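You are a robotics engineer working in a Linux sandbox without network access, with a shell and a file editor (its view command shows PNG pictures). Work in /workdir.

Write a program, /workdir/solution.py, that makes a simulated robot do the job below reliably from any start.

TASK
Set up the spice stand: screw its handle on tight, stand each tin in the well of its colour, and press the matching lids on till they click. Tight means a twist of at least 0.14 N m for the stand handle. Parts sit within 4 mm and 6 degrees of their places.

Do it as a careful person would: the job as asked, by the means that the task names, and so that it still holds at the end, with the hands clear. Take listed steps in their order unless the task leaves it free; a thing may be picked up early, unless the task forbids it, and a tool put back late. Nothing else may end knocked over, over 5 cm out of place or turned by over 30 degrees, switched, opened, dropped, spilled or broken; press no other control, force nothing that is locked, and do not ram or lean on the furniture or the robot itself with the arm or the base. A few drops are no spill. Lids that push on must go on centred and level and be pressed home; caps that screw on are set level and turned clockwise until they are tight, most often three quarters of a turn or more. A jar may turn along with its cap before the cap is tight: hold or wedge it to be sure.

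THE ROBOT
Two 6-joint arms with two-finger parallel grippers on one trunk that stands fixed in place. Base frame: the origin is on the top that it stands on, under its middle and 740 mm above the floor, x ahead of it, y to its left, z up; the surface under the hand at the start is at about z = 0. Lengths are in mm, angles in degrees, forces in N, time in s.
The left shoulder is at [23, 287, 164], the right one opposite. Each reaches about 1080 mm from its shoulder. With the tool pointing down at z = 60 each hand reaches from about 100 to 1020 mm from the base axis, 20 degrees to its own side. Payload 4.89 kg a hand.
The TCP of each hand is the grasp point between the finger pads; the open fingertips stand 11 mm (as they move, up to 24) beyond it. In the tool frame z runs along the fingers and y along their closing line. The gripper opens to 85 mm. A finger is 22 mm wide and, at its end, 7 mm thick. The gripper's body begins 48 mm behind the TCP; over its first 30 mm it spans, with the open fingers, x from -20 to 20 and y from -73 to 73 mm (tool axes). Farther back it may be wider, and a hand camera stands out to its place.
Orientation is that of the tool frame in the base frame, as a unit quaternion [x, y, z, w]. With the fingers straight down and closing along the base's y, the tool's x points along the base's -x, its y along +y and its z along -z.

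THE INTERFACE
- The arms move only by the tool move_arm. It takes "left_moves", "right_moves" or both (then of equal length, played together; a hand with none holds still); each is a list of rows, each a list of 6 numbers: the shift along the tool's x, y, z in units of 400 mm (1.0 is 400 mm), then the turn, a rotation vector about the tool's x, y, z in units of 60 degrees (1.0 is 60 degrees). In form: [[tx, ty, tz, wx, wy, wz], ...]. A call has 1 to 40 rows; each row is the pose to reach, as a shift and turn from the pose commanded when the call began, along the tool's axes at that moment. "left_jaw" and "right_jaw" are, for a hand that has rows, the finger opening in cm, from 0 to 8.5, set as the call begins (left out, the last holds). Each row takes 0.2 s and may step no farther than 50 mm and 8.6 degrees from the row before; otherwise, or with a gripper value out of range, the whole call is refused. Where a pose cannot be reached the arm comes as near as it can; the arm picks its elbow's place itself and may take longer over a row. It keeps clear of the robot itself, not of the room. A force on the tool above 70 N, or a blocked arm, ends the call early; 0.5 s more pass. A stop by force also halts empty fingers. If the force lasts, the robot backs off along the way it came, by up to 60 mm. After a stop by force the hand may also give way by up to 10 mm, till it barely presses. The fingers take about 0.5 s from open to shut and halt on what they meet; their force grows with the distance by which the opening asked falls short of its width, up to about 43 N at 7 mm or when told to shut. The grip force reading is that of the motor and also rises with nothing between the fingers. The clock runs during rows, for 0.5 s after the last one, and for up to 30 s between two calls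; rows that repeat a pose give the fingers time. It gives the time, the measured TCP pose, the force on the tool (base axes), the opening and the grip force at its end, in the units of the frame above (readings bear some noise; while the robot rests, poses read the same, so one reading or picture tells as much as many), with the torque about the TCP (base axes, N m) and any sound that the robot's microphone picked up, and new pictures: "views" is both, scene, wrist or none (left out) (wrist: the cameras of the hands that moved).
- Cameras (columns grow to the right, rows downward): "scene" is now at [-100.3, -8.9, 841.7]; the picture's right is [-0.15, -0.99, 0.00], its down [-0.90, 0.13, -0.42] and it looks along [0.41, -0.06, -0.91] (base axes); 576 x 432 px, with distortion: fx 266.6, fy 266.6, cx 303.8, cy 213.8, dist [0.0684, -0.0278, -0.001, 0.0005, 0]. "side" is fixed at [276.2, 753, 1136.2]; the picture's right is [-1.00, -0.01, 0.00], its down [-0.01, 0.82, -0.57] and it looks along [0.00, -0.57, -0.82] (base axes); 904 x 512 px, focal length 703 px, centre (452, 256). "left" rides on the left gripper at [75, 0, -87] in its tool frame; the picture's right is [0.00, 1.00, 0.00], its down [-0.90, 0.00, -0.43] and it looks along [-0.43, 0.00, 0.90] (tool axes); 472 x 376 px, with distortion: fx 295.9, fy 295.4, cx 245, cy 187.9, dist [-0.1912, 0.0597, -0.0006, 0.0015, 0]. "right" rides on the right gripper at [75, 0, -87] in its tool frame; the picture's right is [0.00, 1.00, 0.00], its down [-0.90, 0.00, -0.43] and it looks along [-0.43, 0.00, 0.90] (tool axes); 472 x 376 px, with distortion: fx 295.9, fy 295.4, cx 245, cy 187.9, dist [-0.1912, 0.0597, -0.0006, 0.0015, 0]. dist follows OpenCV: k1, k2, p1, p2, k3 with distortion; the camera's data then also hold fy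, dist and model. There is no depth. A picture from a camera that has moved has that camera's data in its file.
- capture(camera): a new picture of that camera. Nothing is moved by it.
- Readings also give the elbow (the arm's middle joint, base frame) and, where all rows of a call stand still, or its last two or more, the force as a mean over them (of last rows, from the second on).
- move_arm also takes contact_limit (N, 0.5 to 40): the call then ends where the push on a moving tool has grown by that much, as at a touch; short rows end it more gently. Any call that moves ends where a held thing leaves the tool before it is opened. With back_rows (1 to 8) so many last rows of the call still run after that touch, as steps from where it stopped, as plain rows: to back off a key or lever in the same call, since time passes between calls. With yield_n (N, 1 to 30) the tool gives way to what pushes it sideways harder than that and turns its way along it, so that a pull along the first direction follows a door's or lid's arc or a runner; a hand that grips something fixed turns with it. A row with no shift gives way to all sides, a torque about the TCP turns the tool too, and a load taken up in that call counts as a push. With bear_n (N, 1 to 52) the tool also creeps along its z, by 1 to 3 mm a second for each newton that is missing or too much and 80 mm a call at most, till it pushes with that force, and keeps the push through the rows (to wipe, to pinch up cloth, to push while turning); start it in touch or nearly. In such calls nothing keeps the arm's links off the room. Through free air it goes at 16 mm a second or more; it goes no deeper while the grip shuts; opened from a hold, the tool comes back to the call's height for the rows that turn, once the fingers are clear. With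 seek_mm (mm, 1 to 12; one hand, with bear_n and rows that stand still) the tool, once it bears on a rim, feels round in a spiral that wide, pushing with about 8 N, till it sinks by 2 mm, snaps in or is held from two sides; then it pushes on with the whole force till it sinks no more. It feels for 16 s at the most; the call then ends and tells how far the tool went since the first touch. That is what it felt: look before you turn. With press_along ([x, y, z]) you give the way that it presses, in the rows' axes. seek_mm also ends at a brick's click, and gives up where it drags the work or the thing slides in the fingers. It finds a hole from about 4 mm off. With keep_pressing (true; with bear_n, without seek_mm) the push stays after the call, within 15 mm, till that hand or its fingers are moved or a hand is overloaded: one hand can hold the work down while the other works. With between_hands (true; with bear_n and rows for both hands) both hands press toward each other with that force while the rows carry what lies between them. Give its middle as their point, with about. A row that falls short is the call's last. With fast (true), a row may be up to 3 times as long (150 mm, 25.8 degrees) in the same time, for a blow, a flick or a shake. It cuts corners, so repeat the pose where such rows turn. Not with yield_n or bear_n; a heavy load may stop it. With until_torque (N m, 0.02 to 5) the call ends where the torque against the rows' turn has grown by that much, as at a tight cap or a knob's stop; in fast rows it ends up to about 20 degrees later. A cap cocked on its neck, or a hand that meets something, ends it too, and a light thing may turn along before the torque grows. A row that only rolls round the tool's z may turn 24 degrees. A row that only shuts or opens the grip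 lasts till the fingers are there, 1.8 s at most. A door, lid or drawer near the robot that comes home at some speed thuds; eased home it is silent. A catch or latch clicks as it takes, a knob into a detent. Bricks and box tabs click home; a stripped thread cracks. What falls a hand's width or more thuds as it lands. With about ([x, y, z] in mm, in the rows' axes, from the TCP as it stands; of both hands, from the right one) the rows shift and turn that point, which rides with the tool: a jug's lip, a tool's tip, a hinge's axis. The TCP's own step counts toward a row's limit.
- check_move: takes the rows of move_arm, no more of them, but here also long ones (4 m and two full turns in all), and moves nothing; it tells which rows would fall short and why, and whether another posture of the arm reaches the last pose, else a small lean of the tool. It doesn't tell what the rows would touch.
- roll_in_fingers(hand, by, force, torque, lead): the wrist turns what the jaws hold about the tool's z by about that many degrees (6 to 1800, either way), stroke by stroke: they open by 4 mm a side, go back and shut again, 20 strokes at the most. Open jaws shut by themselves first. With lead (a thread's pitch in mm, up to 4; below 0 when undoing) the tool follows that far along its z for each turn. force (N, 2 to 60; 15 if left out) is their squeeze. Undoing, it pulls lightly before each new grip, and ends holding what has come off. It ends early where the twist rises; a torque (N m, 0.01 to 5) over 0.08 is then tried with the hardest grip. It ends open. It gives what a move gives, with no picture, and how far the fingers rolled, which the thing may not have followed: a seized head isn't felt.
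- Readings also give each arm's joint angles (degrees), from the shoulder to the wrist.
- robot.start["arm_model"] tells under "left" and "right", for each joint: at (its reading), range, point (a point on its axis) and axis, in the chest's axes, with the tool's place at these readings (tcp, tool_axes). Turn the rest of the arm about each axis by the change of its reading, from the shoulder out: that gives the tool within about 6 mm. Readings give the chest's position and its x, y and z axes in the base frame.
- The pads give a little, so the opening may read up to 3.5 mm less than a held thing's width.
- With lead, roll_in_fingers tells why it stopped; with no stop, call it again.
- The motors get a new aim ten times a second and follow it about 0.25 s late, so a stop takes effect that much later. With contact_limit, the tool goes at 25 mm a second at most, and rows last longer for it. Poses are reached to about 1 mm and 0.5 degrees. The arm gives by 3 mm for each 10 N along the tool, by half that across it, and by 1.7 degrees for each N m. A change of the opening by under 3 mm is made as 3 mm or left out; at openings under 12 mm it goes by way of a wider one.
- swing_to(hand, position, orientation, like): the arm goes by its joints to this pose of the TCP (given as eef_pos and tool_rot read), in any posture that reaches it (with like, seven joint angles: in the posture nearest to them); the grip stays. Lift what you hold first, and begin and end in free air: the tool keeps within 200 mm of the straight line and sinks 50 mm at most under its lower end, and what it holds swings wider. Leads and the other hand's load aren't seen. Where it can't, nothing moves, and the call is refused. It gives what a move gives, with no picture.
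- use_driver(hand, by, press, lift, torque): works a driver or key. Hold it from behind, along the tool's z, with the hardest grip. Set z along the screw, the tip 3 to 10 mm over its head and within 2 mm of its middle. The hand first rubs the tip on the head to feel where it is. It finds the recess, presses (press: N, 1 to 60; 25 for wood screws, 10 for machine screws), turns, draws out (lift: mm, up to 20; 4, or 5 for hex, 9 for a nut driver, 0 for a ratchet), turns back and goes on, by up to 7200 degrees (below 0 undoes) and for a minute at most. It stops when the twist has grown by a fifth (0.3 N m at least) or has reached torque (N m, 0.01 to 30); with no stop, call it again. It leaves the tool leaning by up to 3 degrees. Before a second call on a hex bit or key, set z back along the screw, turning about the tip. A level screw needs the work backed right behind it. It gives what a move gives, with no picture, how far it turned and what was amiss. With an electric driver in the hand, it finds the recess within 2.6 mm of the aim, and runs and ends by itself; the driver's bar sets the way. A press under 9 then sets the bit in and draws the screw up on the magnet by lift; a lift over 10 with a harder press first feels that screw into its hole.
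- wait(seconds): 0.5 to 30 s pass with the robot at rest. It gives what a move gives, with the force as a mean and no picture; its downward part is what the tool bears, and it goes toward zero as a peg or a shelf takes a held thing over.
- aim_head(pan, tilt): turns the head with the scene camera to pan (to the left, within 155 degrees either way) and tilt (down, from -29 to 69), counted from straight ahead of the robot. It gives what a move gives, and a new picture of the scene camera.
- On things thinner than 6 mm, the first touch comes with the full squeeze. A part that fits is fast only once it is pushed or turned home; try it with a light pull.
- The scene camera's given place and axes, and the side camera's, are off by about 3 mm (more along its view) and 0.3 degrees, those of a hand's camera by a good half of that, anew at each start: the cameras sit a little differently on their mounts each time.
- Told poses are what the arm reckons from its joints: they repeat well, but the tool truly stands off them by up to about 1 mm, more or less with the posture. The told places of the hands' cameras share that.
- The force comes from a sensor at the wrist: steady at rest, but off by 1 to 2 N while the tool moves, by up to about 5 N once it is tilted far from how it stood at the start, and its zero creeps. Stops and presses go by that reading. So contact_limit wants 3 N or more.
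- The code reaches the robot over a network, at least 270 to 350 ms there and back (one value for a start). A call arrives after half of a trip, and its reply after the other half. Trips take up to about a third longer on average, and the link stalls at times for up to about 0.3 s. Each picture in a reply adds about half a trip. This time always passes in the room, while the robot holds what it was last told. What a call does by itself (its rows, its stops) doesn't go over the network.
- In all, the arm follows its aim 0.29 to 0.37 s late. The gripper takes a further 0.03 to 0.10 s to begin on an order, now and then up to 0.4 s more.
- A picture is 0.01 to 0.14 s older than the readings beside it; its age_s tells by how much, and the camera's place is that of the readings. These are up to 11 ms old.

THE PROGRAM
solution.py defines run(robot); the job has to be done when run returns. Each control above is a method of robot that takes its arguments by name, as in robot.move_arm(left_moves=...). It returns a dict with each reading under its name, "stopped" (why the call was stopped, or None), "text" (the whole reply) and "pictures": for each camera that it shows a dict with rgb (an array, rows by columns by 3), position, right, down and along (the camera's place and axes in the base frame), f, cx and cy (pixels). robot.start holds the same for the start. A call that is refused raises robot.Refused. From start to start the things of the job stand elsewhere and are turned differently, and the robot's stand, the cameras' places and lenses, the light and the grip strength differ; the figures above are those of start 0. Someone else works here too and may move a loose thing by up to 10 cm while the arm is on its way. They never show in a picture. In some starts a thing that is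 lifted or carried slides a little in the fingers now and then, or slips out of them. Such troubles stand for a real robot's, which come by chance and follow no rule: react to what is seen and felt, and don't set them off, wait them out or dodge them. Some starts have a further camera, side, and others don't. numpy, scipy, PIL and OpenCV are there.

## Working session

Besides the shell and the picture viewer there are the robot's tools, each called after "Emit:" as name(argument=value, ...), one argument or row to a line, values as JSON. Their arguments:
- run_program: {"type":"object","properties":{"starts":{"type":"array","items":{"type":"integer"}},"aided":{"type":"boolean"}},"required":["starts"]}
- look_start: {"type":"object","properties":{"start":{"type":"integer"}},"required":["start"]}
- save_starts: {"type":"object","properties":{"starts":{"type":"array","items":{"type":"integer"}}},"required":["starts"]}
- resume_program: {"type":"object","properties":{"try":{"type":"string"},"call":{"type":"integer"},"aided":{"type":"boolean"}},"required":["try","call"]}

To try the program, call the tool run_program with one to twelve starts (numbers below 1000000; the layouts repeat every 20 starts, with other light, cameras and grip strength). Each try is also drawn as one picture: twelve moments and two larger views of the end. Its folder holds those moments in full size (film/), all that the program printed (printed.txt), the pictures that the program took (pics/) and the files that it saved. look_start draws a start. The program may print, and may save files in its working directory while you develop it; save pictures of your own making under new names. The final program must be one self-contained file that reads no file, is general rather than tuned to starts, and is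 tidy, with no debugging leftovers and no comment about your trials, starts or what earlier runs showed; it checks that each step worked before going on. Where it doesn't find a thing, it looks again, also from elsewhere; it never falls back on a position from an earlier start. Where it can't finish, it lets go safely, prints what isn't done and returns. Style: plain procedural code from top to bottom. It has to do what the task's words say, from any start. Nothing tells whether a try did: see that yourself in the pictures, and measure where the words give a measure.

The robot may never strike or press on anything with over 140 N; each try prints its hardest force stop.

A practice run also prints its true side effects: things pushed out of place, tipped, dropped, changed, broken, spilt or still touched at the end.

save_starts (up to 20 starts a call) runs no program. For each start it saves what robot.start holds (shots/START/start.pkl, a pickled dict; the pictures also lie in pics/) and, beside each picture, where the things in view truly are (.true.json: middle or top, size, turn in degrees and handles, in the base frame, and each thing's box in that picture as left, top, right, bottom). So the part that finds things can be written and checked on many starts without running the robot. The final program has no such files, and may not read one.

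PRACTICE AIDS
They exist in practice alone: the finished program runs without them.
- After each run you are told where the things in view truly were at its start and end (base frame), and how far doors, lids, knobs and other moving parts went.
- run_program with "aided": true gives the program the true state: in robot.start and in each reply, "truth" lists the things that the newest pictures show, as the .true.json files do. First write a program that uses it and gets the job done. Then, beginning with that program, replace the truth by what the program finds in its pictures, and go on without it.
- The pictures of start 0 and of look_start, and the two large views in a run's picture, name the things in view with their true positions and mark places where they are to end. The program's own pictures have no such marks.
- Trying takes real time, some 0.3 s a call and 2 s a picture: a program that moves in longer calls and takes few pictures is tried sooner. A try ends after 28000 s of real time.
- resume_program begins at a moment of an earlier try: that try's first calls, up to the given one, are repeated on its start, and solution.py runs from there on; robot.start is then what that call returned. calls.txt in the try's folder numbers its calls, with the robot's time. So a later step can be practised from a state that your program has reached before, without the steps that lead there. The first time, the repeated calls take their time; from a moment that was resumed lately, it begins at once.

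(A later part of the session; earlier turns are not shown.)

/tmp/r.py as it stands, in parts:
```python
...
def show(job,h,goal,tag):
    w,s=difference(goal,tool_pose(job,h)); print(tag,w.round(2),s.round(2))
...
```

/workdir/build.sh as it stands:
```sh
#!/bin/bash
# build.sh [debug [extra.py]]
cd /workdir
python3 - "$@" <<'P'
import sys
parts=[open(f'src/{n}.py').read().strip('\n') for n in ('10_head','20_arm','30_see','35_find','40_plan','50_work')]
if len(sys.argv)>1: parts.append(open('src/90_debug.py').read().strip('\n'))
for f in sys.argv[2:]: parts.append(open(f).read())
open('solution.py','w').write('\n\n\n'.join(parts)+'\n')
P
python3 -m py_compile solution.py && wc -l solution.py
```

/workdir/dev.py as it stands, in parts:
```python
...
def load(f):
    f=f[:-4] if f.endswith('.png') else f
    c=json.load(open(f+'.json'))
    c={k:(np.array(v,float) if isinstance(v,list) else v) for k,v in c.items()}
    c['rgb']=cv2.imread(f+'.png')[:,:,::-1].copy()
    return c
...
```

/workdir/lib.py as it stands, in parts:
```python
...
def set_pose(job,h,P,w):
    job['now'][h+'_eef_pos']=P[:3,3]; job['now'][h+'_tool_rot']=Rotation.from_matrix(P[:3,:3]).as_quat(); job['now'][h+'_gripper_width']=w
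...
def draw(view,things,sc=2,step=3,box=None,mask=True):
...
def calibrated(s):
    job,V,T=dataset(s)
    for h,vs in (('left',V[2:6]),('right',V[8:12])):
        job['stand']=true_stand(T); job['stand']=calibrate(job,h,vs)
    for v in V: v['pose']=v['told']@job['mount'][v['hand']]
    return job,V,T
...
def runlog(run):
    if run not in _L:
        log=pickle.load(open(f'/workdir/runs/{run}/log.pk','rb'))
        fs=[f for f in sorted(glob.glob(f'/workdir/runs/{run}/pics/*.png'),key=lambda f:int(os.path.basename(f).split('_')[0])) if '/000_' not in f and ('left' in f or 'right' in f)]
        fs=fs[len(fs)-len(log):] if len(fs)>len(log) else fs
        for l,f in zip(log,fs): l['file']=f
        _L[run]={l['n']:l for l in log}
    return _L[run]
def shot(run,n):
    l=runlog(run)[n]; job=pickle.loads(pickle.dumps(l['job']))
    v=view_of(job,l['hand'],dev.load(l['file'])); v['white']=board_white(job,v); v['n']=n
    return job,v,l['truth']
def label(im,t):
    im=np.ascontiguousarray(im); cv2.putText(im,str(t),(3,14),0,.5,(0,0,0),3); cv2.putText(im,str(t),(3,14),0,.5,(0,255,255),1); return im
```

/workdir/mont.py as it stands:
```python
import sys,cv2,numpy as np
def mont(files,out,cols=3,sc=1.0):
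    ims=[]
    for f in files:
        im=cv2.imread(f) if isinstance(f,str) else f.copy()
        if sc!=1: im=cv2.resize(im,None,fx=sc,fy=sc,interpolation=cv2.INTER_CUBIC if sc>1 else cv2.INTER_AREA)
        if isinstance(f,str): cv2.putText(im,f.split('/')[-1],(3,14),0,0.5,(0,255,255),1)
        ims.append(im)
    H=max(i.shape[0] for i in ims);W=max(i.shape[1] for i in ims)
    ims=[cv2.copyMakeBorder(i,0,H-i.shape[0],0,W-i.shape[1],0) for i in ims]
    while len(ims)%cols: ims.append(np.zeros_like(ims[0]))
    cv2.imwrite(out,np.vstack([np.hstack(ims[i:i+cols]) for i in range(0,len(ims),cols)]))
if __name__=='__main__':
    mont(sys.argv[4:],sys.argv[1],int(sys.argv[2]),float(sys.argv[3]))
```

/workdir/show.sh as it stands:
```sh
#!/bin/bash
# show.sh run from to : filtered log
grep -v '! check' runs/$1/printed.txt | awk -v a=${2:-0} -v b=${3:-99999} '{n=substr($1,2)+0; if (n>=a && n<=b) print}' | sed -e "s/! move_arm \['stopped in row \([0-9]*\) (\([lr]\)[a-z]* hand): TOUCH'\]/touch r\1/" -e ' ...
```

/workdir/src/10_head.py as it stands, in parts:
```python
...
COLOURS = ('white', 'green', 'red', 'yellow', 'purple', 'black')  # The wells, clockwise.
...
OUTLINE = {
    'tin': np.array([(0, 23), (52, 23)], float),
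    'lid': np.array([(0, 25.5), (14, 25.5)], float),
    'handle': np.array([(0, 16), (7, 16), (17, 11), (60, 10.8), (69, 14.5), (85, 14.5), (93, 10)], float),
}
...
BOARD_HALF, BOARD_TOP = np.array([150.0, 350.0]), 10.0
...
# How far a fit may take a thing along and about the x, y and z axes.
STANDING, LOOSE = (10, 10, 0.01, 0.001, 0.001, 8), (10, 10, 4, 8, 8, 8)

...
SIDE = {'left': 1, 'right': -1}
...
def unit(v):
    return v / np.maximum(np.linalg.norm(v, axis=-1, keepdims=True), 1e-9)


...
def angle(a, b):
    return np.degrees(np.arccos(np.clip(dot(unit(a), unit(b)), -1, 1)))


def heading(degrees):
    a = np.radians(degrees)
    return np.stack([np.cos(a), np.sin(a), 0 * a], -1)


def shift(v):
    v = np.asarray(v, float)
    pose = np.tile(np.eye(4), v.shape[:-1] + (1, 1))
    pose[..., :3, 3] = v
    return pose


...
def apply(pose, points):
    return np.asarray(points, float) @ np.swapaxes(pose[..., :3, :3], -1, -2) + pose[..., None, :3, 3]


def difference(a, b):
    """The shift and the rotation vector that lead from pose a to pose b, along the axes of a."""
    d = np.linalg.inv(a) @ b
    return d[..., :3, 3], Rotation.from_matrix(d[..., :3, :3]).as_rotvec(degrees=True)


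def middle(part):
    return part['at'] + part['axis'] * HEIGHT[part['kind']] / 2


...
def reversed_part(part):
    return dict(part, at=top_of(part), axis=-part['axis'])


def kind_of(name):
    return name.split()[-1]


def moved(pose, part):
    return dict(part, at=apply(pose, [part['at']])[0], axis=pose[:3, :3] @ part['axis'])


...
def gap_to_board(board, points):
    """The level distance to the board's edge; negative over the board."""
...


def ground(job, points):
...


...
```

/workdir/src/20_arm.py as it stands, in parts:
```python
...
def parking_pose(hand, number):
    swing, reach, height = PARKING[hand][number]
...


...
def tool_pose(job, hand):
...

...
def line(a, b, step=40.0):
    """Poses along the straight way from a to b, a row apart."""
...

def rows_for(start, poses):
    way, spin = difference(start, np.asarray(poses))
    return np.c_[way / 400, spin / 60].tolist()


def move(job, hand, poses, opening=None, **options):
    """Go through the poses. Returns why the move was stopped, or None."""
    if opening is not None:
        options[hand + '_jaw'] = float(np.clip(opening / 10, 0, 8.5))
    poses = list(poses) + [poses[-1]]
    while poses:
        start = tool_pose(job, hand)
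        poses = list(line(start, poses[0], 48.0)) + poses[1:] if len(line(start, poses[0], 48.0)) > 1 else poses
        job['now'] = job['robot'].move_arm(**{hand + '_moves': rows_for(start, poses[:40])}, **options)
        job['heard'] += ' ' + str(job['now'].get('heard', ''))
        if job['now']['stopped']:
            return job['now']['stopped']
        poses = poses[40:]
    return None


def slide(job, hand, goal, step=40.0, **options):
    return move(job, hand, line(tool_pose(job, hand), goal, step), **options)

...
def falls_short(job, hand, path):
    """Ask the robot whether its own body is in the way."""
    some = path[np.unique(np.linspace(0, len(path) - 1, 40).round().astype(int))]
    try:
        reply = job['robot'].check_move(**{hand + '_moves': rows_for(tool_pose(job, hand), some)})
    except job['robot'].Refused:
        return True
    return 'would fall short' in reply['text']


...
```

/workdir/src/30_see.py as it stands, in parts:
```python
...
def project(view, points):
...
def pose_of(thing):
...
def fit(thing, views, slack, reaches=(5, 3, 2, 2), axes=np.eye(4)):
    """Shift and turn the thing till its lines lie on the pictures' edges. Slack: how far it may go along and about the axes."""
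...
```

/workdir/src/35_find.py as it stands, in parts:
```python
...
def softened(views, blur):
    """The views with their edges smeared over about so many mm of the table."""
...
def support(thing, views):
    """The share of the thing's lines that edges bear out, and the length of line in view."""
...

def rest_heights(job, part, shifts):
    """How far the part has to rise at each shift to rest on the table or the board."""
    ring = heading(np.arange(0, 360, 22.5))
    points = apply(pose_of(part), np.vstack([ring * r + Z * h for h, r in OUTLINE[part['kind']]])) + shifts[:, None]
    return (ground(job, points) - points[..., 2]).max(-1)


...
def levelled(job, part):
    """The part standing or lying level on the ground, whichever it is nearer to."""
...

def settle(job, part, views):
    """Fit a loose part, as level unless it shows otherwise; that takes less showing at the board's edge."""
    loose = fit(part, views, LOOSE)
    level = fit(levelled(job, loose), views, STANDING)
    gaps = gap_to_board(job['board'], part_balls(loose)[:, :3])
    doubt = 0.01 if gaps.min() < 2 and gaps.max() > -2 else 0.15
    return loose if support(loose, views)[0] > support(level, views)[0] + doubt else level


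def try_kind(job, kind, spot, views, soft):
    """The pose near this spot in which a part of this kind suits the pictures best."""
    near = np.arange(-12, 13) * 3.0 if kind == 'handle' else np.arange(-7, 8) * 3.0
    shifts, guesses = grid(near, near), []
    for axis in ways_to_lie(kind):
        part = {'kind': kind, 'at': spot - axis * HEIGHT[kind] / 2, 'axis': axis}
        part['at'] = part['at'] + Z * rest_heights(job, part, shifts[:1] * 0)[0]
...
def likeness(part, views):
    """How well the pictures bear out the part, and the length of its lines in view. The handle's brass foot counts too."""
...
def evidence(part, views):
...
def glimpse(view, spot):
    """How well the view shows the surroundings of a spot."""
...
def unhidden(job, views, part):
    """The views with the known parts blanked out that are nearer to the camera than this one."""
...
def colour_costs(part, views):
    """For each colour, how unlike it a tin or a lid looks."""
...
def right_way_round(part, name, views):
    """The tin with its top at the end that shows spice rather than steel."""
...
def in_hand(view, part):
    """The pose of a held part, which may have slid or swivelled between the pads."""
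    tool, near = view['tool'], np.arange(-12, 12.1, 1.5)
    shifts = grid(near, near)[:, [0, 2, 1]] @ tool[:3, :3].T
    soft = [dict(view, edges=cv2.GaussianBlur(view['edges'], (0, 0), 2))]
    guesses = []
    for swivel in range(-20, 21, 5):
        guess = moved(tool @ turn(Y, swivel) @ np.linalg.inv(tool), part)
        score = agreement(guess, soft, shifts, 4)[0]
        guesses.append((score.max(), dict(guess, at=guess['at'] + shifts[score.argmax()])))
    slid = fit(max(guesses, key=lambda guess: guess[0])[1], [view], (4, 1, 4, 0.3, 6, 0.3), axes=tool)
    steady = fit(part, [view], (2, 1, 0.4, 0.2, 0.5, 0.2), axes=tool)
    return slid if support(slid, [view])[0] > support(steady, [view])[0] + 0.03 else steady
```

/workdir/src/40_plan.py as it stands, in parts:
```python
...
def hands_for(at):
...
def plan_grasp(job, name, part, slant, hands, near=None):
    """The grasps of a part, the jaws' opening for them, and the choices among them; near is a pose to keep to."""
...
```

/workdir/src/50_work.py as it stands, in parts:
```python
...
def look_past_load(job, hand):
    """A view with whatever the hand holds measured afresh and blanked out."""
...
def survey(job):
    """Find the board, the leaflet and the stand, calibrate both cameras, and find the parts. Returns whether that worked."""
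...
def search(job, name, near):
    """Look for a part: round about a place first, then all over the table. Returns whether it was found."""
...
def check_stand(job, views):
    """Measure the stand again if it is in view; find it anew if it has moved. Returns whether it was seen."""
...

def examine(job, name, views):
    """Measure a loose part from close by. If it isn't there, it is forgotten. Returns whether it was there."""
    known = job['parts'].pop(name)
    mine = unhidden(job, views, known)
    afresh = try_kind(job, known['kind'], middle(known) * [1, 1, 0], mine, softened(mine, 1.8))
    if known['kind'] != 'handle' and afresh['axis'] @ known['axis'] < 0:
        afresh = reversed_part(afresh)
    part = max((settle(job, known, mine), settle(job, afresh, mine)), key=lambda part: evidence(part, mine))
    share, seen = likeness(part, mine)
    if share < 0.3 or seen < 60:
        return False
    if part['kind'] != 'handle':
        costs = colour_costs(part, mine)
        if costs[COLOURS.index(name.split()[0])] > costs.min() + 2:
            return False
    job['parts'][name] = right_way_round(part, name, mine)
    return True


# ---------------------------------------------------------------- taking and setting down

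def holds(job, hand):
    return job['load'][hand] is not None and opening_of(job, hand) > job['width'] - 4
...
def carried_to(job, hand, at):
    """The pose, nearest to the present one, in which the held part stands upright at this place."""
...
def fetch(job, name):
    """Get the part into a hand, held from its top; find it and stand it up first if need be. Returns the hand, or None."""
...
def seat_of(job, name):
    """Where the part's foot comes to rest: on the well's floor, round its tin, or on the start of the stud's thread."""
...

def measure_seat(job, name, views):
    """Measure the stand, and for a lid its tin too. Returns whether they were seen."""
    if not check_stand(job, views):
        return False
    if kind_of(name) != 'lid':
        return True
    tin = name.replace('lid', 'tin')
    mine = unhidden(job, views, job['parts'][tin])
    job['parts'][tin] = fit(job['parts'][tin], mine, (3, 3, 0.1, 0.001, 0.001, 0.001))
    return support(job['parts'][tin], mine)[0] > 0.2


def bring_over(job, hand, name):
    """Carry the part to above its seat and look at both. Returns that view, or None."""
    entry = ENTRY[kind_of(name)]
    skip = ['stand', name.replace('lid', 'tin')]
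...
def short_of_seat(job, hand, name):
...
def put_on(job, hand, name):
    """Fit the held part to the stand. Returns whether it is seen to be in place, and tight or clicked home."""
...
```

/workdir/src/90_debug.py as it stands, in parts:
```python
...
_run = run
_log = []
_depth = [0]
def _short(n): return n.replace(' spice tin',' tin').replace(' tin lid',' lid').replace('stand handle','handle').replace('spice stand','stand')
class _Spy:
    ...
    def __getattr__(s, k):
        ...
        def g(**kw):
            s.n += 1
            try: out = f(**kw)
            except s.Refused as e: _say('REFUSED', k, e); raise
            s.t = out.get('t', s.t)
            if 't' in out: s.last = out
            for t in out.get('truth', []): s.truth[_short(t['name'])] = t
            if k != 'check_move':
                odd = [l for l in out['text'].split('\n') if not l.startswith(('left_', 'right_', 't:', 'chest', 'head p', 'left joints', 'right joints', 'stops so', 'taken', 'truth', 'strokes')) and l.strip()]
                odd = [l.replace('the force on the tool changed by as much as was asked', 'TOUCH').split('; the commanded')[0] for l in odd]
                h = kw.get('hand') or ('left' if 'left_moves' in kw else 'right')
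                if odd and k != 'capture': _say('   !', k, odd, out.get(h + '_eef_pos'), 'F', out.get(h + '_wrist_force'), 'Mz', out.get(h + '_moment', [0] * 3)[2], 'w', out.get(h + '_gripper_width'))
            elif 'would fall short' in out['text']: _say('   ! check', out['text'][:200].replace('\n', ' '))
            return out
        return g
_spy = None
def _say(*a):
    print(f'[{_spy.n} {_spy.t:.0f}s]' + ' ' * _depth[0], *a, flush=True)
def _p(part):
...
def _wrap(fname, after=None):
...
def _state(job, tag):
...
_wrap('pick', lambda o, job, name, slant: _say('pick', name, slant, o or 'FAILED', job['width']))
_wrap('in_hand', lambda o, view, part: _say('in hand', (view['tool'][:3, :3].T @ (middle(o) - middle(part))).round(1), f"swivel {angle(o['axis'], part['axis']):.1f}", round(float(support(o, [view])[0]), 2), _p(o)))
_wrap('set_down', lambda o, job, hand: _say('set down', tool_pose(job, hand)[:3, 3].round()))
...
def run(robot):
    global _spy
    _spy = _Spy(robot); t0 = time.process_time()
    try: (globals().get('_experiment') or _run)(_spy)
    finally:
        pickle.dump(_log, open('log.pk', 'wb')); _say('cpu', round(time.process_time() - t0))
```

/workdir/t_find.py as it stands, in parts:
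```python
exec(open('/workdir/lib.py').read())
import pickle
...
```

View /workdir/v/a.png

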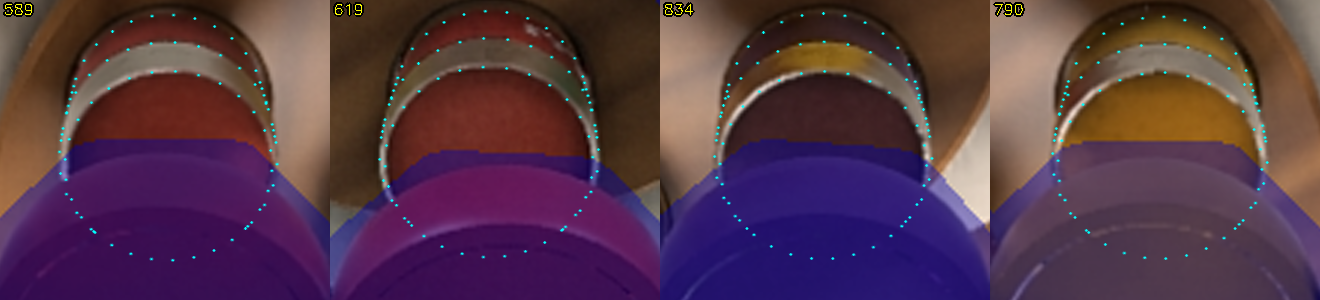

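```bash
cd /workdir && cat > ed.py <<'E'
def sub(f,old,new,count=1):
    p=f'/workdir/src/{f}.py'; s=open(p).read()
    assert s.count(old)>=1, (f,old[:60])
    assert count!=1 or s.count(old)==1, ('many',f,old[:60])
    open(p,'w').write(s.replace(old,new))
def setdef(f,name,new):
    import re
    p=f'/workdir/src/{f}.py'; s=open(p).read()
    m=re.search(r'^def '+name+r'\(.*?(?=^\n\n\S|\Z)',s,re.S|re.M); assert m,name
    new=new.strip('\n')
    open(p,'w').write(s[:m.start()]+(new+'\n' if new else '')+s[m.end()+(0 if new else 2):])
E
python3 - <<'E'
exec(open('/workdir/ed.py').read())
setdef('20_arm','rows_for','''
def rows_for(start, poses):
    """Rows for the poses; a turn that passes half a circle goes on the same way round."""
    way, spin = difference(start, np.asarray(poses))
    for k in range(1, len(spin)):
        if np.linalg.norm(spin[k] - spin[k - 1]) > 180:
            spin[k] -= 360 * unit(spin[k])
    return np.c_[way / 400, spin / 60]
''')
setdef('20_arm','move','''
def move(job, hand, poses, opening=None, **options):
    """Go through the poses. Returns why the move was stopped, or None."""
    if opening is not None:
        options[hand + '_jaw'] = float(np.clip(opening / 10, 0, 8.5))
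    poses = list(poses) + [poses[-1]]
    while poses:
        start = tool_pose(job, hand)
        poses = list(line(start, poses[0]))[:-1] + poses
        rows = rows_for(start, poses[:40])
        rows = rows[np.maximum.accumulate(np.linalg.norm(rows[:, 3:], axis=1)) < 2.5]
        job['now'] = job['robot'].move_arm(**{hand + '_moves': rows.tolist()}, **options)
        job['heard'] += ' ' + str(job['now'].get('heard', ''))
        if job['now']['stopped']:
            return job['now']['stopped']
        poses = poses[len(rows):]
    return None
''')
sub('20_arm',"rows_for(tool_pose(job, hand), some)})","rows_for(tool_pose(job, hand), some).tolist()})")
setdef('35_find','rest_heights','''
def rim_points(part):
    ring = heading(np.arange(0, 360, 7.5))
    return apply(pose_of(part), np.vstack([ring * r + Z * h for h, r in OUTLINE[part['kind']]]))


def rest_heights(job, part, shifts):
    """How far the part has to rise at each shift to rest on the table or the board."""
    points = rim_points(part)[::1 if len(shifts) == 1 else 3] + shifts[:, None]
    return (ground(job, points) - points[..., 2]).max(-1)
''')
setdef('35_find','settle','''
def settle(job, part, views):
    """Fit a loose part: as level, as leaning on the board's edge, or, if the pictures clearly show that, any way."""
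    leaning = loose = fit(part, views, LOOSE)
    level = fit(levelled(job, loose), views, STANDING)
    choices = [(0.15, level), (0, loose)]
    if abs(gap_to_board(job['board'], middle(loose))) < 50:
        for _ in range(3):
            leaning = dict(leaning, at=leaning['at'] + Z * rest_heights(job, leaning, np.zeros((1, 3))))
            leaning = fit(leaning, views, RESTING, (3, 2))
        points = rim_points(leaning)
        if points[:, 2].min() < 3 and (points[gap_to_board(job['board'], points) < 1, 2] < BOARD_TOP + 3).any():
            choices.append((0.16, leaning))
    return max(choices, key=lambda choice: choice[0] + support(choice[1], views)[0])[1]
''')
sub('10_head',"STANDING, LOOSE = (10, 10, 0.01, 0.001, 0.001, 8), (10, 10, 4, 8, 8, 8)","STANDING, RESTING, LOOSE = (10, 10, 0.01, 0.001, 0.001, 8), (10, 10, 0.01, 8, 8, 8), (10, 10, 4, 8, 8, 8)")
setdef('50_work','examine','''
def examine(job, name, views):
    """Measure a loose part from close by. If the last view doesn't show it, it is forgotten. Returns whether it was there."""
    known = job['parts'].pop(name)
    mine = unhidden(job, views, known)
    last = mine[-1:]
    afresh = try_kind(job, known['kind'], middle(known) * [1, 1, 0], last, softened(last, 1.8))
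    if known['kind'] != 'handle' and afresh['axis'] @ known['axis'] < 0:
        afresh = reversed_part(afresh)
    part = max((settle(job, known, last), afresh), key=lambda part: evidence(part, last))
    share, seen = likeness(part, last)
    if share < 0.35 or seen < 60:
        return False
    if part['kind'] != 'handle':
        costs = colour_costs(part, last)
        if costs[COLOURS.index(name.split()[0])] > costs.min() + 2:
            return False
    if len(views) > 1 and np.linalg.norm(middle(part) - middle(known)) < 4:
        part = max((settle(job, guess, mine) for guess in (known, part)), key=lambda part: evidence(part, mine))
    job['parts'][name] = right_way_round(part, name, last)
    return True
''')
setdef('50_work','measure_seat','''
def measure_seat(job, name, views):
    """Measure the stand, and for a lid its tin. Returns whether the seat was seen."""
    stand_seen = check_stand(job, views)
    if kind_of(name) != 'lid':
        return stand_seen
    tin = name.replace('lid', 'tin')
    mine = unhidden(job, views, job['parts'][tin])
    part = fit(job['parts'][tin], mine, (3, 3, 0.1, 0.001, 0.001, 0.001))
    share, seen = support(part, mine)
    if share < 0.35 or seen < 50:
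        return False
    job['parts'][tin] = part
    return True
''')
sub('35_find',"    return slid if support(slid, [view])[0] > support(steady, [view])[0] + 0.03 else steady","    doubt = 0.03 + 0.003 * angle(slid['axis'], steady['axis'])\n    return slid if support(slid, [view])[0] > support(steady, [view])[0] + doubt else steady")
E
cat > /tmp/a.py <<'E'
exec(open('/workdir/lib.py').read())
R='013_start0'; L=runlog(R); ns=list(L)
import re
ex=[(int(m[1]),m[2]) for m in re.finditer(r'\[(\d+) \d+s\] +examine (handle|\w+ \w+) ',open(f'runs/{R}/printed.txt').read())]
prev=None;out=[]
for n,name in ex:
    job,v,T=shot(R,n); vs=[prev[1],v] if prev and prev[0]==name and n-prev[1]['n']==2 else [v]
    if len(vs)==2: job['parts'][name]=prev[2]
    ok=examine(job,name,vs); p=job['parts'].get(name); prev=(name,v,p)
    out.append(f"{n} {name[:8]} "+(f"{(middle(p)-T[name]['centre']).round(1).tolist()} {angle(p['axis'],Z):.0f}/{T[name]['tilt']} {likeness(p,[v])[0]:.2f}".replace(', ',',') if ok else 'GONE'))
print(' | '.join(out))
# in hand
o=[]
for n in ns:
    job,v,T=shot(R,n); h=v['hand']; ld=job['load'][h]
    if ld is None or ld['kind']!='lid': continue
    p=moved(tool_pose(job,h),ld); q=in_hand(v,p); l=moved(np.linalg.inv(tool_pose(job,h)),q)
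    d=np.linalg.norm(middle(q)-middle(p)); s=angle(q['axis'],p['axis'])
    if d>1.5 or s>1.5: o.append((n,job['held'],round(d,1),round(s,1)))
print(o)
E
python3 /tmp/a.py
```

```text
51 handle [1.8,1.4,0.8] 83/83 0.70 | 53 handle [1.7,1.3,0.8] 83/83 0.72 | 71 handle [1.5,0.1,-0.5] 0/0 0.55 | 73 handle [1.3,0.2,-0.5] 0/0 0.54 | 232 green ti [-0.3,-0.3,-0.0] 0/0 0.70 | 234 green ti [-0.2,-0.3,-0.0] 0/0 0.76 | 255 red tin [0.4,-0.2,-0.0] 0/0 0.65 | 257 red tin [0.4,-0.3,-0.0] 0/0 0.70 | 280 yellow t [0.4,-0.7,-0.2] 18/18 0.72 | 282 yellow t [0.4,-0.7,-0.1] 18/18 0.76 | 305 purple t [-0.3,-0.7,-0.0] 0/0 0.71 | 307 purple t [-0.2,-0.6,-0.0] 0/0 0.76 | 331 black ti [-0.2,-0.3,-0.0] 0/0 0.71 | 333 black ti [-0.2,-0.3,0.0] 0/0 0.72 | 357 white li [2.3,1.1,0.0] 0/0 0.62 | 359 white li GONE | 367 white li GONE | 370 white li [1.2,0.3,0.0] 0/0 0.57 | 372 white li [1.1,0.4,0.0] 0/0 0.51 | 414 white li [0.8,-0.7,0.0] 0/0 0.71 | 416 white li [0.8,-0.7,0.0] 0/0 0.70 | 456 white li [0.3,-1.0,0.0] 0/0 0.72 | 458 white li [0.2,-1.1,0.0] 0/0 0.68 | 498 white li [0.2,-0.9,0.0] 0/0 0.71 | 500 white li [0.2,-0.8,0.0] 0/0 0.66 | 542 green li [1.0,0.5,-0.0] 0/0 0.75 | 544 green li [0.9,0.5,-0.0] 0/0 0.77 | 577 red lid [0.5,0.3,1.8] 4/17 0.82 | 579 red lid [1.0,0.3,-0.0] 16/17 0.80 | 606 red lid [0.1,-1.4,-0.0] 0/0 0.83 | 608 red lid [0.1,-1.3,-0.0] 0/0 0.86 | 655 red lid [1.1,0.9,-0.0] 0/0 0.75 | 657 red lid [1.1,1.0,-0.0] 0/0 0.79 | 705 red lid [1.0,0.5,-0.0] 0/0 0.84 | 707 red lid [0.8,0.3,-0.0] 0/0 0.86 | 753 yellow l [0.7,0.5,0.0] 0/0 0.75 | 756 yellow l [0.9,0.9,-0.0] 0/0 0.85 | 759 yellow l [0.8,0.6,0.0] 0/0 0.79 | 780 yellow l [1.0,0.9,0.0] 0/0 0.77 | 782 yellow l [0.9,1.0,0.0] 0/0 0.76 | 822 purple l [1.0,0.8,-0.0] 0/0 0.82 | 824 purple l [1.1,0.9,-0.0] 0/0 0.83 | 849 purple l [1.7,0.7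,-0.0] 0/0 0.83 | 851 purple l [1.6,0.6,-0.0] 0/0 0.84 | 900 purple l [1.4,0.9,-0.0] 0/0 0.83 | 902 purple l [1.4,0.7,-0.0] 0/0 0.84 | 928 black li [1.0,0.5,-0.0] 0/0 0.72 | 930 black li [0.7,0.5,0.0] 0/0 0.71 | 946 black li [1.8,0.3,-0.0] 0/0 0.77 | 948 black li [1.8,0.3,0.0] 0/0 0.77
[(386, 'white lid', np.float64(1.8), np.float64(0.7)), (430, 'white lid', np.float64(2.1), np.float64(3.2)), (433, 'white lid', np.float64(1.4), np.float64(2.9)), (436, 'white lid', np.float64(1.7), np.float64(3.0)), (445, 'white lid', np.float64(1.4), np.float64(3.0)), (463, 'white lid', np.float64(1.8), np.float64(3.1)), (466, 'white lid', np.float64(1.0), np.float64(3.4)), (487, 'white lid', np.float64(1.2), np.float64(2.6)), (490, 'white lid', np.float64(6.7), np.float64(1.5)), (505, 'white lid', np.float64(1.9), np.float64(3.2)), (508, 'white lid', np.float64(1.7), np.float64(3.3)), (517, 'white lid', np.float64(1.5), np.float64(2.4)), (532, 'white lid', np.float64(6.5), np.float64(1.6)), (643, 'red lid', np.float64(1.6), np.float64(2.4)), (723, 'red lid', np.float64(2.8), np.float64(2.6)), (727, 'red lid', np.float64(1.7), np.float64(2.7)), (787, 'yellow lid', np.float64(4.0), np.float64(11.5)), (800, 'yellow lid', np.float64(2.2), np.float64(1.2)), (809, 'yellow lid', np.float64(1.6), np.float64(2.8)), (841, 'purple lid', np.float64(1.7), np.float64(0.4)), (892, 'purple lid', np.float64(1.9), np.float64(0.3)), (938, 'black lid', np.float64(8.9), np.float64(5.0)), (958, 'black lid', np.float64(2.0), np.float64(0.4))]
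```

```bash
cd /workdir && python3 - <<'E'
exec(open('/workdir/ed.py').read())
sub('35_find',"doubt = 0.03 + 0.003 * angle","doubt = 0.08 + 0.003 * angle")
sub('35_find',"(2, 1, 0.4, 0.2, 0.5, 0.2), axes=tool","(2, 1, 0.15, 0.15, 0.2, 0.2), axes=tool")
sub('90_debug',"""    print(f'[{_spy.n} {_spy.t:.0f}s]' + ' ' * _depth[0], *a, flush=True)""","""    print(f'[{_spy.n} {_spy.t:.0f}s]', *a, flush=True)""")
sub('90_debug',"_say('cpu', round(time.process_time() - t0))","_say('cpu', round(time.process_time() - t0), 'real', round(time.time() - t1), {k: (len(v), round(sum(v))) for k, v in _real.items()})")
sub('90_debug',"t0 = time.process_time()","t0 = time.process_time(); t1 = time.time()")
sub('90_debug',"            try: out = f(**kw)\n","            t2 = time.time()\n            try: out = f(**kw); _real.setdefault(k, []).append(time.time() - t2)\n")
sub('90_debug',"_log = []","_log = []\n_real = {}")
sub('90_debug',"_wrap('in_hand', lambda o, view, part: _say(","_wrap('in_hand', lambda o, view, part: (np.linalg.norm(middle(o) - middle(part)) > 1.5 or angle(o['axis'], part['axis']) > 1.5 or support(o, [view])[0] < 0.45) and _say(")
sub('90_debug',"_say('   ! check', out['text'][:200].replace('\\n', ' '))","_say('   ! check', out['text'].split('(row')[-1][:70])")
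E
cat > src/exp2.py <<'E'
def _newjob(robot):
    return {'robot': robot, 'now': robot.start, 'heard': '', 'parts': {}, 'last': {}, 'placed': set(), 'clutter': [],
           'held': None, 'width': 0.0, 'load': dict.fromkeys(SIDE), 'stand': None,
           'board': {'kind': 'board', 'at': np.array([310.0, 0, 0]), 'axis': Z, 'yaw': 0.0},
           'leaflet': {'at': np.array([470.0, 0, 0]), 'yaw': 0.0, 'half': 400},
           'mount': {hand: np.eye(4) for hand in SIDE}, 'white': {hand: np.full(3, 190.0) for hand in SIDE}}
def _experiment(robot):
    job = _newjob(robot); survey(job)
    put_on(job, fetch(job, 'green tin'), 'green tin')
    name = 'green lid'; hand = fetch(job, name); above = bring_over(job, hand, name); _state(job, 'x')
    _say('RESUME HERE')
    for method in ('A', 'B'):
        for miss in ((1.2, 0), (-1.2, 0), (2, 0), (-2, 0), (0, 1.2), (0, -1.2), (0, 2), (0, -2), (3, 0), (0, 3)):
            slide(job, hand, carried_to(job, hand, seat_of(job, name) + 40 * Z))
            measure_seat(job, name, [look_past_load(job, hand)])
            aim = seat_of(job, name) + tool_pose(job, hand)[:3, :2] @ miss * [1, 1, 0]
            for _ in range(3):
                goal = carried_to(job, hand, aim + 13.5 * Z)
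                if np.linalg.norm(difference(tool_pose(job, hand), goal)[0]) < 0.35 or slide(job, hand, goal): break
            goal = carried_to(job, hand, aim); _say('TRIAL', method, miss)
            if method == 'A':
                slide(job, hand, shift(3 * Z) @ goal, 0.7, contact_limit=6)
            else:
                p = tool_pose(job, hand); k = np.arange(30); r = np.minimum(np.maximum(k - 4, 0) * 0.25, 2.0) * (k < 29)
                move(job, hand, p @ shift(heading(k * 50) * r[:, None]), bear_n=3)
            short_of_seat(job, hand, name)
            if 'snap' in job['heard']: _say('SNAPPED'); return
            slide(job, hand, shift(15 * Z) @ tool_pose(job, hand))
E
./build.sh debug src/exp2.py
```

```text
1632 solution.py
```

Emit:
run_program(
  starts=[0],
  aided=true,
)

```text
start 0: the program ran to its end; ended at 371 s after 215 calls; force stops 0; side effects: tins cardamom lid is still touched; picture: runs/014_start0/film.png
truly, at the start (base frame, mm): spice stand middle [290.0, -36.0, 30.0], turned -91.0 degrees; yellow spice tin middle [426.0, 317.0, 32.0], turned -115.0 degrees; red spice tin middle [296.0, 299.0, 36.0], turned -108.0 degrees; green spice tin middle [376.0, 215.0, 36.0], turned -50.0 degrees; white spice tin middle [119.0, 196.0, 23.0], turned 96.0 degrees; black spice tin middle [393.0, 115.0, 36.0], turned -119.0 degrees; purple spice tin middle [313.0, 131.0, 36.0], turned -91.0 degrees; yellow tin lid middle [382.0, -390.0, 17.0], turned -73.0 degrees; red tin lid middle [468.0, -341.0, 14.0], turned 44.0 degrees; green tin lid middle [337.0, -205.0, 17.0], turned 13.0 degrees; white tin lid middle [431.0, -219.0, 17.0], turned 98.0 degrees; black tin lid middle [226.0, -292.0, 17.0], turned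 31.0 degrees; purple tin lid middle [309.0, -296.0, 17.0], turned 89.0 degrees; stand handle middle [249.0, -416.0, 21.0], turned -156.0 degrees; spice stand leaflet middle [581.0, -29.0, 133.0], turned -91.0 degrees; white prep board middle [311.0, -49.0, 5.0], turned -91.0 degrees
truly, at the end (base frame, mm): spice stand middle [290.0, -36.0, 30.0], turned -91.0 degrees; yellow spice tin middle [426.0, 318.0, 32.0], turned -115.0 degrees; red spice tin middle [296.0, 299.0, 36.0], turned -108.0 degrees; green spice tin middle [352.0, 0.0, 48.0], turned -53.0 degrees; white spice tin middle [119.0, 196.0, 23.0], turned 96.0 degrees; black spice tin middle [393.0, 115.0, 36.0], turned -119.0 degrees; purple spice tin middle [313.0, 131.0, 36.0], turned -91.0 degrees; yellow tin lid middle [382.0, -390.0, 17.0], turned -73.0 degrees; red tin lid middle [468.0, -341.0, 14.0], turned 44.0 degrees; green tin lid middle [350.0, 0.0, 85.0], turned 34.0 degrees; white tin lid middle [431.0, -219.0, 17.0], turned 98.0 degrees; black tin lid middle [226.0, -292.0, 17.0], turned 31.0 degrees; purple tin lid middle [309.0, -296.0, 17.0], turned 89.0 degrees; stand handle middle [250.0, -416.0, 21.0], turned -156.0 degrees; white prep board middle [311.0, -49.0, 5.0], turned -91.0 degrees; spice stand leaflet middle [581.0, -29.0, 133.0], turned -91.0 degrees
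213s]    ! move_arm ['stopped in row 9 (right hand): TOUCH'] [355.1, -0.2, 95.7] F [-1.1, 0.3, -0.2] Mz 0.01 w 50.4
[138 213s] CAUGHT 10.5 off [ 0.4 -1.4] F [-1.1, 0.3, -0.2]
[141 216s] seat True [353.3   0.5  63. ] stand [291.  -35.2  10. ] -270.5 0.86
[144 221s] TRIAL A (3, 0)
[145 223s]    ! move_arm ['stopped in row 10 (right hand): TOUCH'] [352.5, -0.5, 96.1] F [-0.5, -0.5, 1.1] Mz 0.0 w 49.9
[145 223s] CAUGHT 11.0 off [2.2 0.1] F [-0.5, -0.5, 1.1]
[148 226s] seat True [353.3   0.4  63. ] stand [290.9 -35.2  10. ] -270.5 0.86
[149 228s] TRIAL A (0, 3)
[150 231s]    ! move_arm ['stopped in row 9 (right hand): TOUCH'] [352.4, 3.4, 96.7] F [-0.8, 0.1, 1.0] Mz 0.02 w 49.9
[150 231s] CAUGHT 11.7 off [-0.2  2.7] F [-0.8, 0.1, 1.0]
[153 234s] seat True [3.532e+02 3.000e-01 6.300e+01] stand [290.8 -35.2  10. ] -270.5 0.86
[154 235s] TRIAL B (1.2, 0)
[155 243s] short 2.9 off [ 1.7 -0.2] F [0.6, 0.1, 3.2]
[158 245s] seat True [353.8  -0.   63. ] stand [290.7 -35.2  10. ] -270.5 0.86
[161 250s] TRIAL B (-1.2, 0)
[162 257s] short 2.3 off [-1.1 -0.1] F [-0.8, -0.6, 3.9]
[165 260s] seat True [ 3.548e+02 -1.000e-01  6.300e+01] stand [290.8 -35.5  10. ] -270.5 0.86
[166 262s] TRIAL B (2, 0)
[167 269s] short 2.6 off [1.8 0.1] F [0.1, 0.4, 2.0]
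[170 272s] seat True [354.7  -0.5  63. ] stand [291.  -35.2  10. ] -270.5 0.86
[173 277s] TRIAL B (-2, 0)
[174 284s] short 2.6 off [-1.4  0.2] F [-1.0, 0.0, 0.1]
[177 287s] seat True [3.547e+02 3.000e-01 6.300e+01] stand [290.9 -35.1  10. ] -270.5 0.85
[180 291s] TRIAL B (0, 1.2)
[181 299s] short 2.3 off [-0.   0.7] F [0.3, -0.4, 2.1]
[184 301s] seat True [354.8   1.   63. ] stand [291.1 -35.   10. ] -270.5 0.86
[187 306s] TRIAL B (0, -1.2)
[188 313s] short 2.2 off [ 0.4 -1.4] F [-0.5, 0.4, 2.5]
[191 316s] seat True [3.551e+02 3.000e-01 6.300e+01] stand [291.1 -34.9  10. ] -270.5 0.87
[194 321s] TRIAL B (0, 2)
[195 328s] short 2.4 off [0.4 1.6] F [0.2, 0.8, 2.7]
[198 331s] seat True [354.5   1.1  63. ] stand [291.1 -35.1  10. ] -270.5 0.86
[201 336s] TRIAL B (0, -2)
[202 343s] short 2.6 off [ 0.8 -2.2] F [-2.3, 0.7, 2.3]
[205 346s] seat True [354.6  -0.8  63. ] stand [291.2 -35.3  10. ] -270.5 0.86
[206 347s] TRIAL B (3, 0)
[207 355s] CAUGHT 10.7 off [3.3 0. ] F [1.0, 0.0, 1.8]
[210 357s] seat True [353.  -1.  63.] stand [291.1 -35.2  10. ] -270.5 0.86
[213 362s] TRIAL B (0, 3)
[214 369s] short 2.1 off [-0.1  2.4] F [1.1, -1.4, 3.8]
[215 371s] cpu 20 real 658 {'move_arm': (149, 551), 'check_move': (24, 28), 'capture': (42, 59)}
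```

```bash
cd /workdir && ./show.sh 014_start0 47 145 | grep -v 'touch r' | cut -c1-110 | sed -e 's/stand \[.*//' | tr '\n' '|' | sed -e 's/|\[[0-9]* [0-9]*s\] TRIAL/\nTRIAL/g' -e 's/\[[0-9]* [0-9]*s\] //g'; grep RESUME runs/014_start0/printed.txt
```

```text
examine green tin True [377.0,214.9,36.0] tilt 0,0.71 true [376.0,215.0,36.0] 0|examine green tin True [377.0,214.9,36.0] tilt 0,0.74 true [376.0,215.0,36.0] 0|pick green tin 0 left 46.1|seat True [352.9 -1.2 22. ] |seat True [352.9 -1.3 22. ] |short 0.3 off [0.4 0.3] F [0.5,1.0,0.5]|in place green tin True [352.6,-1.2,48.0] tilt 0 0.8 true [353.0,-1.0,48.0] 0|== put_on green tin True|examine green lid True [338.0,-204.3,17.0] tilt 0,0.76 true [337.0,-205.0,17.0] 0|examine green lid True [338.0,-204.1,17.0] tilt 0,0.77 true [337.0,-205.0,17.0] 0|pick green lid 0 right 50.4|seat True [353.2 0.4 63. ] |RESUME HERE|seat True [353. 0.6 63. ] 
TRIAL A 1.2,0|short 3.0 off [0.4 0.3] F [0.3,-0.2,0.3]|seat True [3.529e+02 3.000e-01 6.300e+01] 
TRIAL A -1.2,0|short 3.2 off [-1. -0.1] F [-0.6,-0.3,0.4]|seat True [353. 0.4 63. ] 
TRIAL A 2,0|CAUGHT 8.4 off [0.8 0.4] F [-0.3,-0.2,-0.1]|seat True [353. 0.5 63. ] 
TRIAL A -2,0|CAUGHT 12.1 off [-2.2 0. ] F [-0.9,-0.1,0.5]|seat True [353. 0.4 63. ] 
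TRIAL A 0,1.2|CAUGHT 9.8 off [0.1 0.9] F [-0.5,-0.7,1.0]|seat True [353.1 0.6 63. ] 
TRIAL A 0,-1.2|CAUGHT 10.1 off [-0.2 -0.7] F [-1.0,-0.2,0.4]|seat True [353.3 0.4 63. ] 
TRIAL A 0,2|CAUGHT 10.7 off [0.6 2.2] F [0.2,-0.4,-0.3]|seat True [353.1 0.6 63. ] 
TRIAL A 0,-2|CAUGHT 10.5 off [ 0.4 -1.4] F [-1.1,0.3,-0.2]|seat True [353.3 0.5 63. ] 
TRIAL A 3,0|CAUGHT 11.0 off [2.2 0.1] F [-0.5,-0.5,1.1]|[85 132s] RESUME HERE
```

```bash
cd /workdir
OMP_NUM_THREADS=1 python3 t_find.py 2>&1 | cut -c1-260
```

```text
0 15s | 
1 14s | 
2 14s | white tin@0:right1
3 17s | handle@90:right0
4 15s | 
5 14s | 
6 16s | white tin@0:right1
7 16s | 
8 16s | white tin@0:right0
9 14s | 
10 14s | handle@75:right0
11 14s | yellow lid@0:left0
12 13s | handle@60:left0
13 12s | 
14 15s | green tin@90:right0
15 12s | NO GRASP handle [ 329. -447.   15.] [ 1.  -0.2 -0. ]; red lid@0:left0
16 19s | green tin@90:left0
17 13s | white tin@0:right1
18 13s | white tin@60:right1
19 16s | 
```

```bash
cd /workdir && cat > /tmp/a.py <<'E'
exec(open('/workdir/lib.py').read())
ims=[]
for s,name in ((15,'handle'),(3,'handle'),(14,'green tin'),(16,'green tin')):
    job=pickle.load(open(f'/tmp/J{s}.pk','rb')); _,V,T=calibrated(s)
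    p=job['parts'][name]; v=max(V,key=lambda v:glimpse(v,middle(p)))
    c=project(v,middle(p)); im=draw(v,[p],1.6,mask=False)
    for r in job['clutter']:
        for q in project(v,r[:3]*[1,1,0]+heading(np.arange(0,360,10))*r[7]+Z*10): cv2.circle(im,tuple((q*1.6).astype(int)),1,(0,0,255),-1)
    im=cv2.copyMakeBorder(im,300,300,300,300,0); x,y=(c*1.6+300).astype(int); ims.append(label(im[y-150:y+150,x-160:x+160],f'{s} {middle(p).round()} {p["axis"].round(1)}'))
    for h in SIDE: set_pose(job,h,parking_pose(h,0),85)
    job['parts'].pop(name)
    for cl in (1,0):
        if not cl: job['clutter']=[]
        print(s,cl,[(sl,len(plan_grasp(job,name,p,sl,hands_for(p['at']))[2])) for sl in (45,60,67,75,90,105)])
mont(ims,'v/a.png',4)
E
python3 /tmp/a.py
```

```text
15 1 [(45, 0), (60, 0), (67, 0), (75, 0), (90, 0), (105, 0)]
15 0 [(45, 0), (60, 2), (67, 2), (75, 2), (90, 4), (105, 2)]
3 1 [(45, 0), (60, 0), (67, 0), (75, 0), (90, 7), (105, 4)]
3 0 [(45, 0), (60, 0), (67, 0), (75, 0), (90, 7), (105, 4)]
14 1 [(45, 0), (60, 0), (67, 0), (75, 0), (90, 6), (105, 3)]
14 0 [(45, 0), (60, 0), (67, 0), (75, 0), (90, 6), (105, 3)]
16 1 [(45, 0), (60, 0), (67, 0), (75, 0), (90, 5), (105, 3)]
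16 0 [(45, 0), (60, 0), (67, 0), (75, 0), (90, 5), (105, 3)]
```

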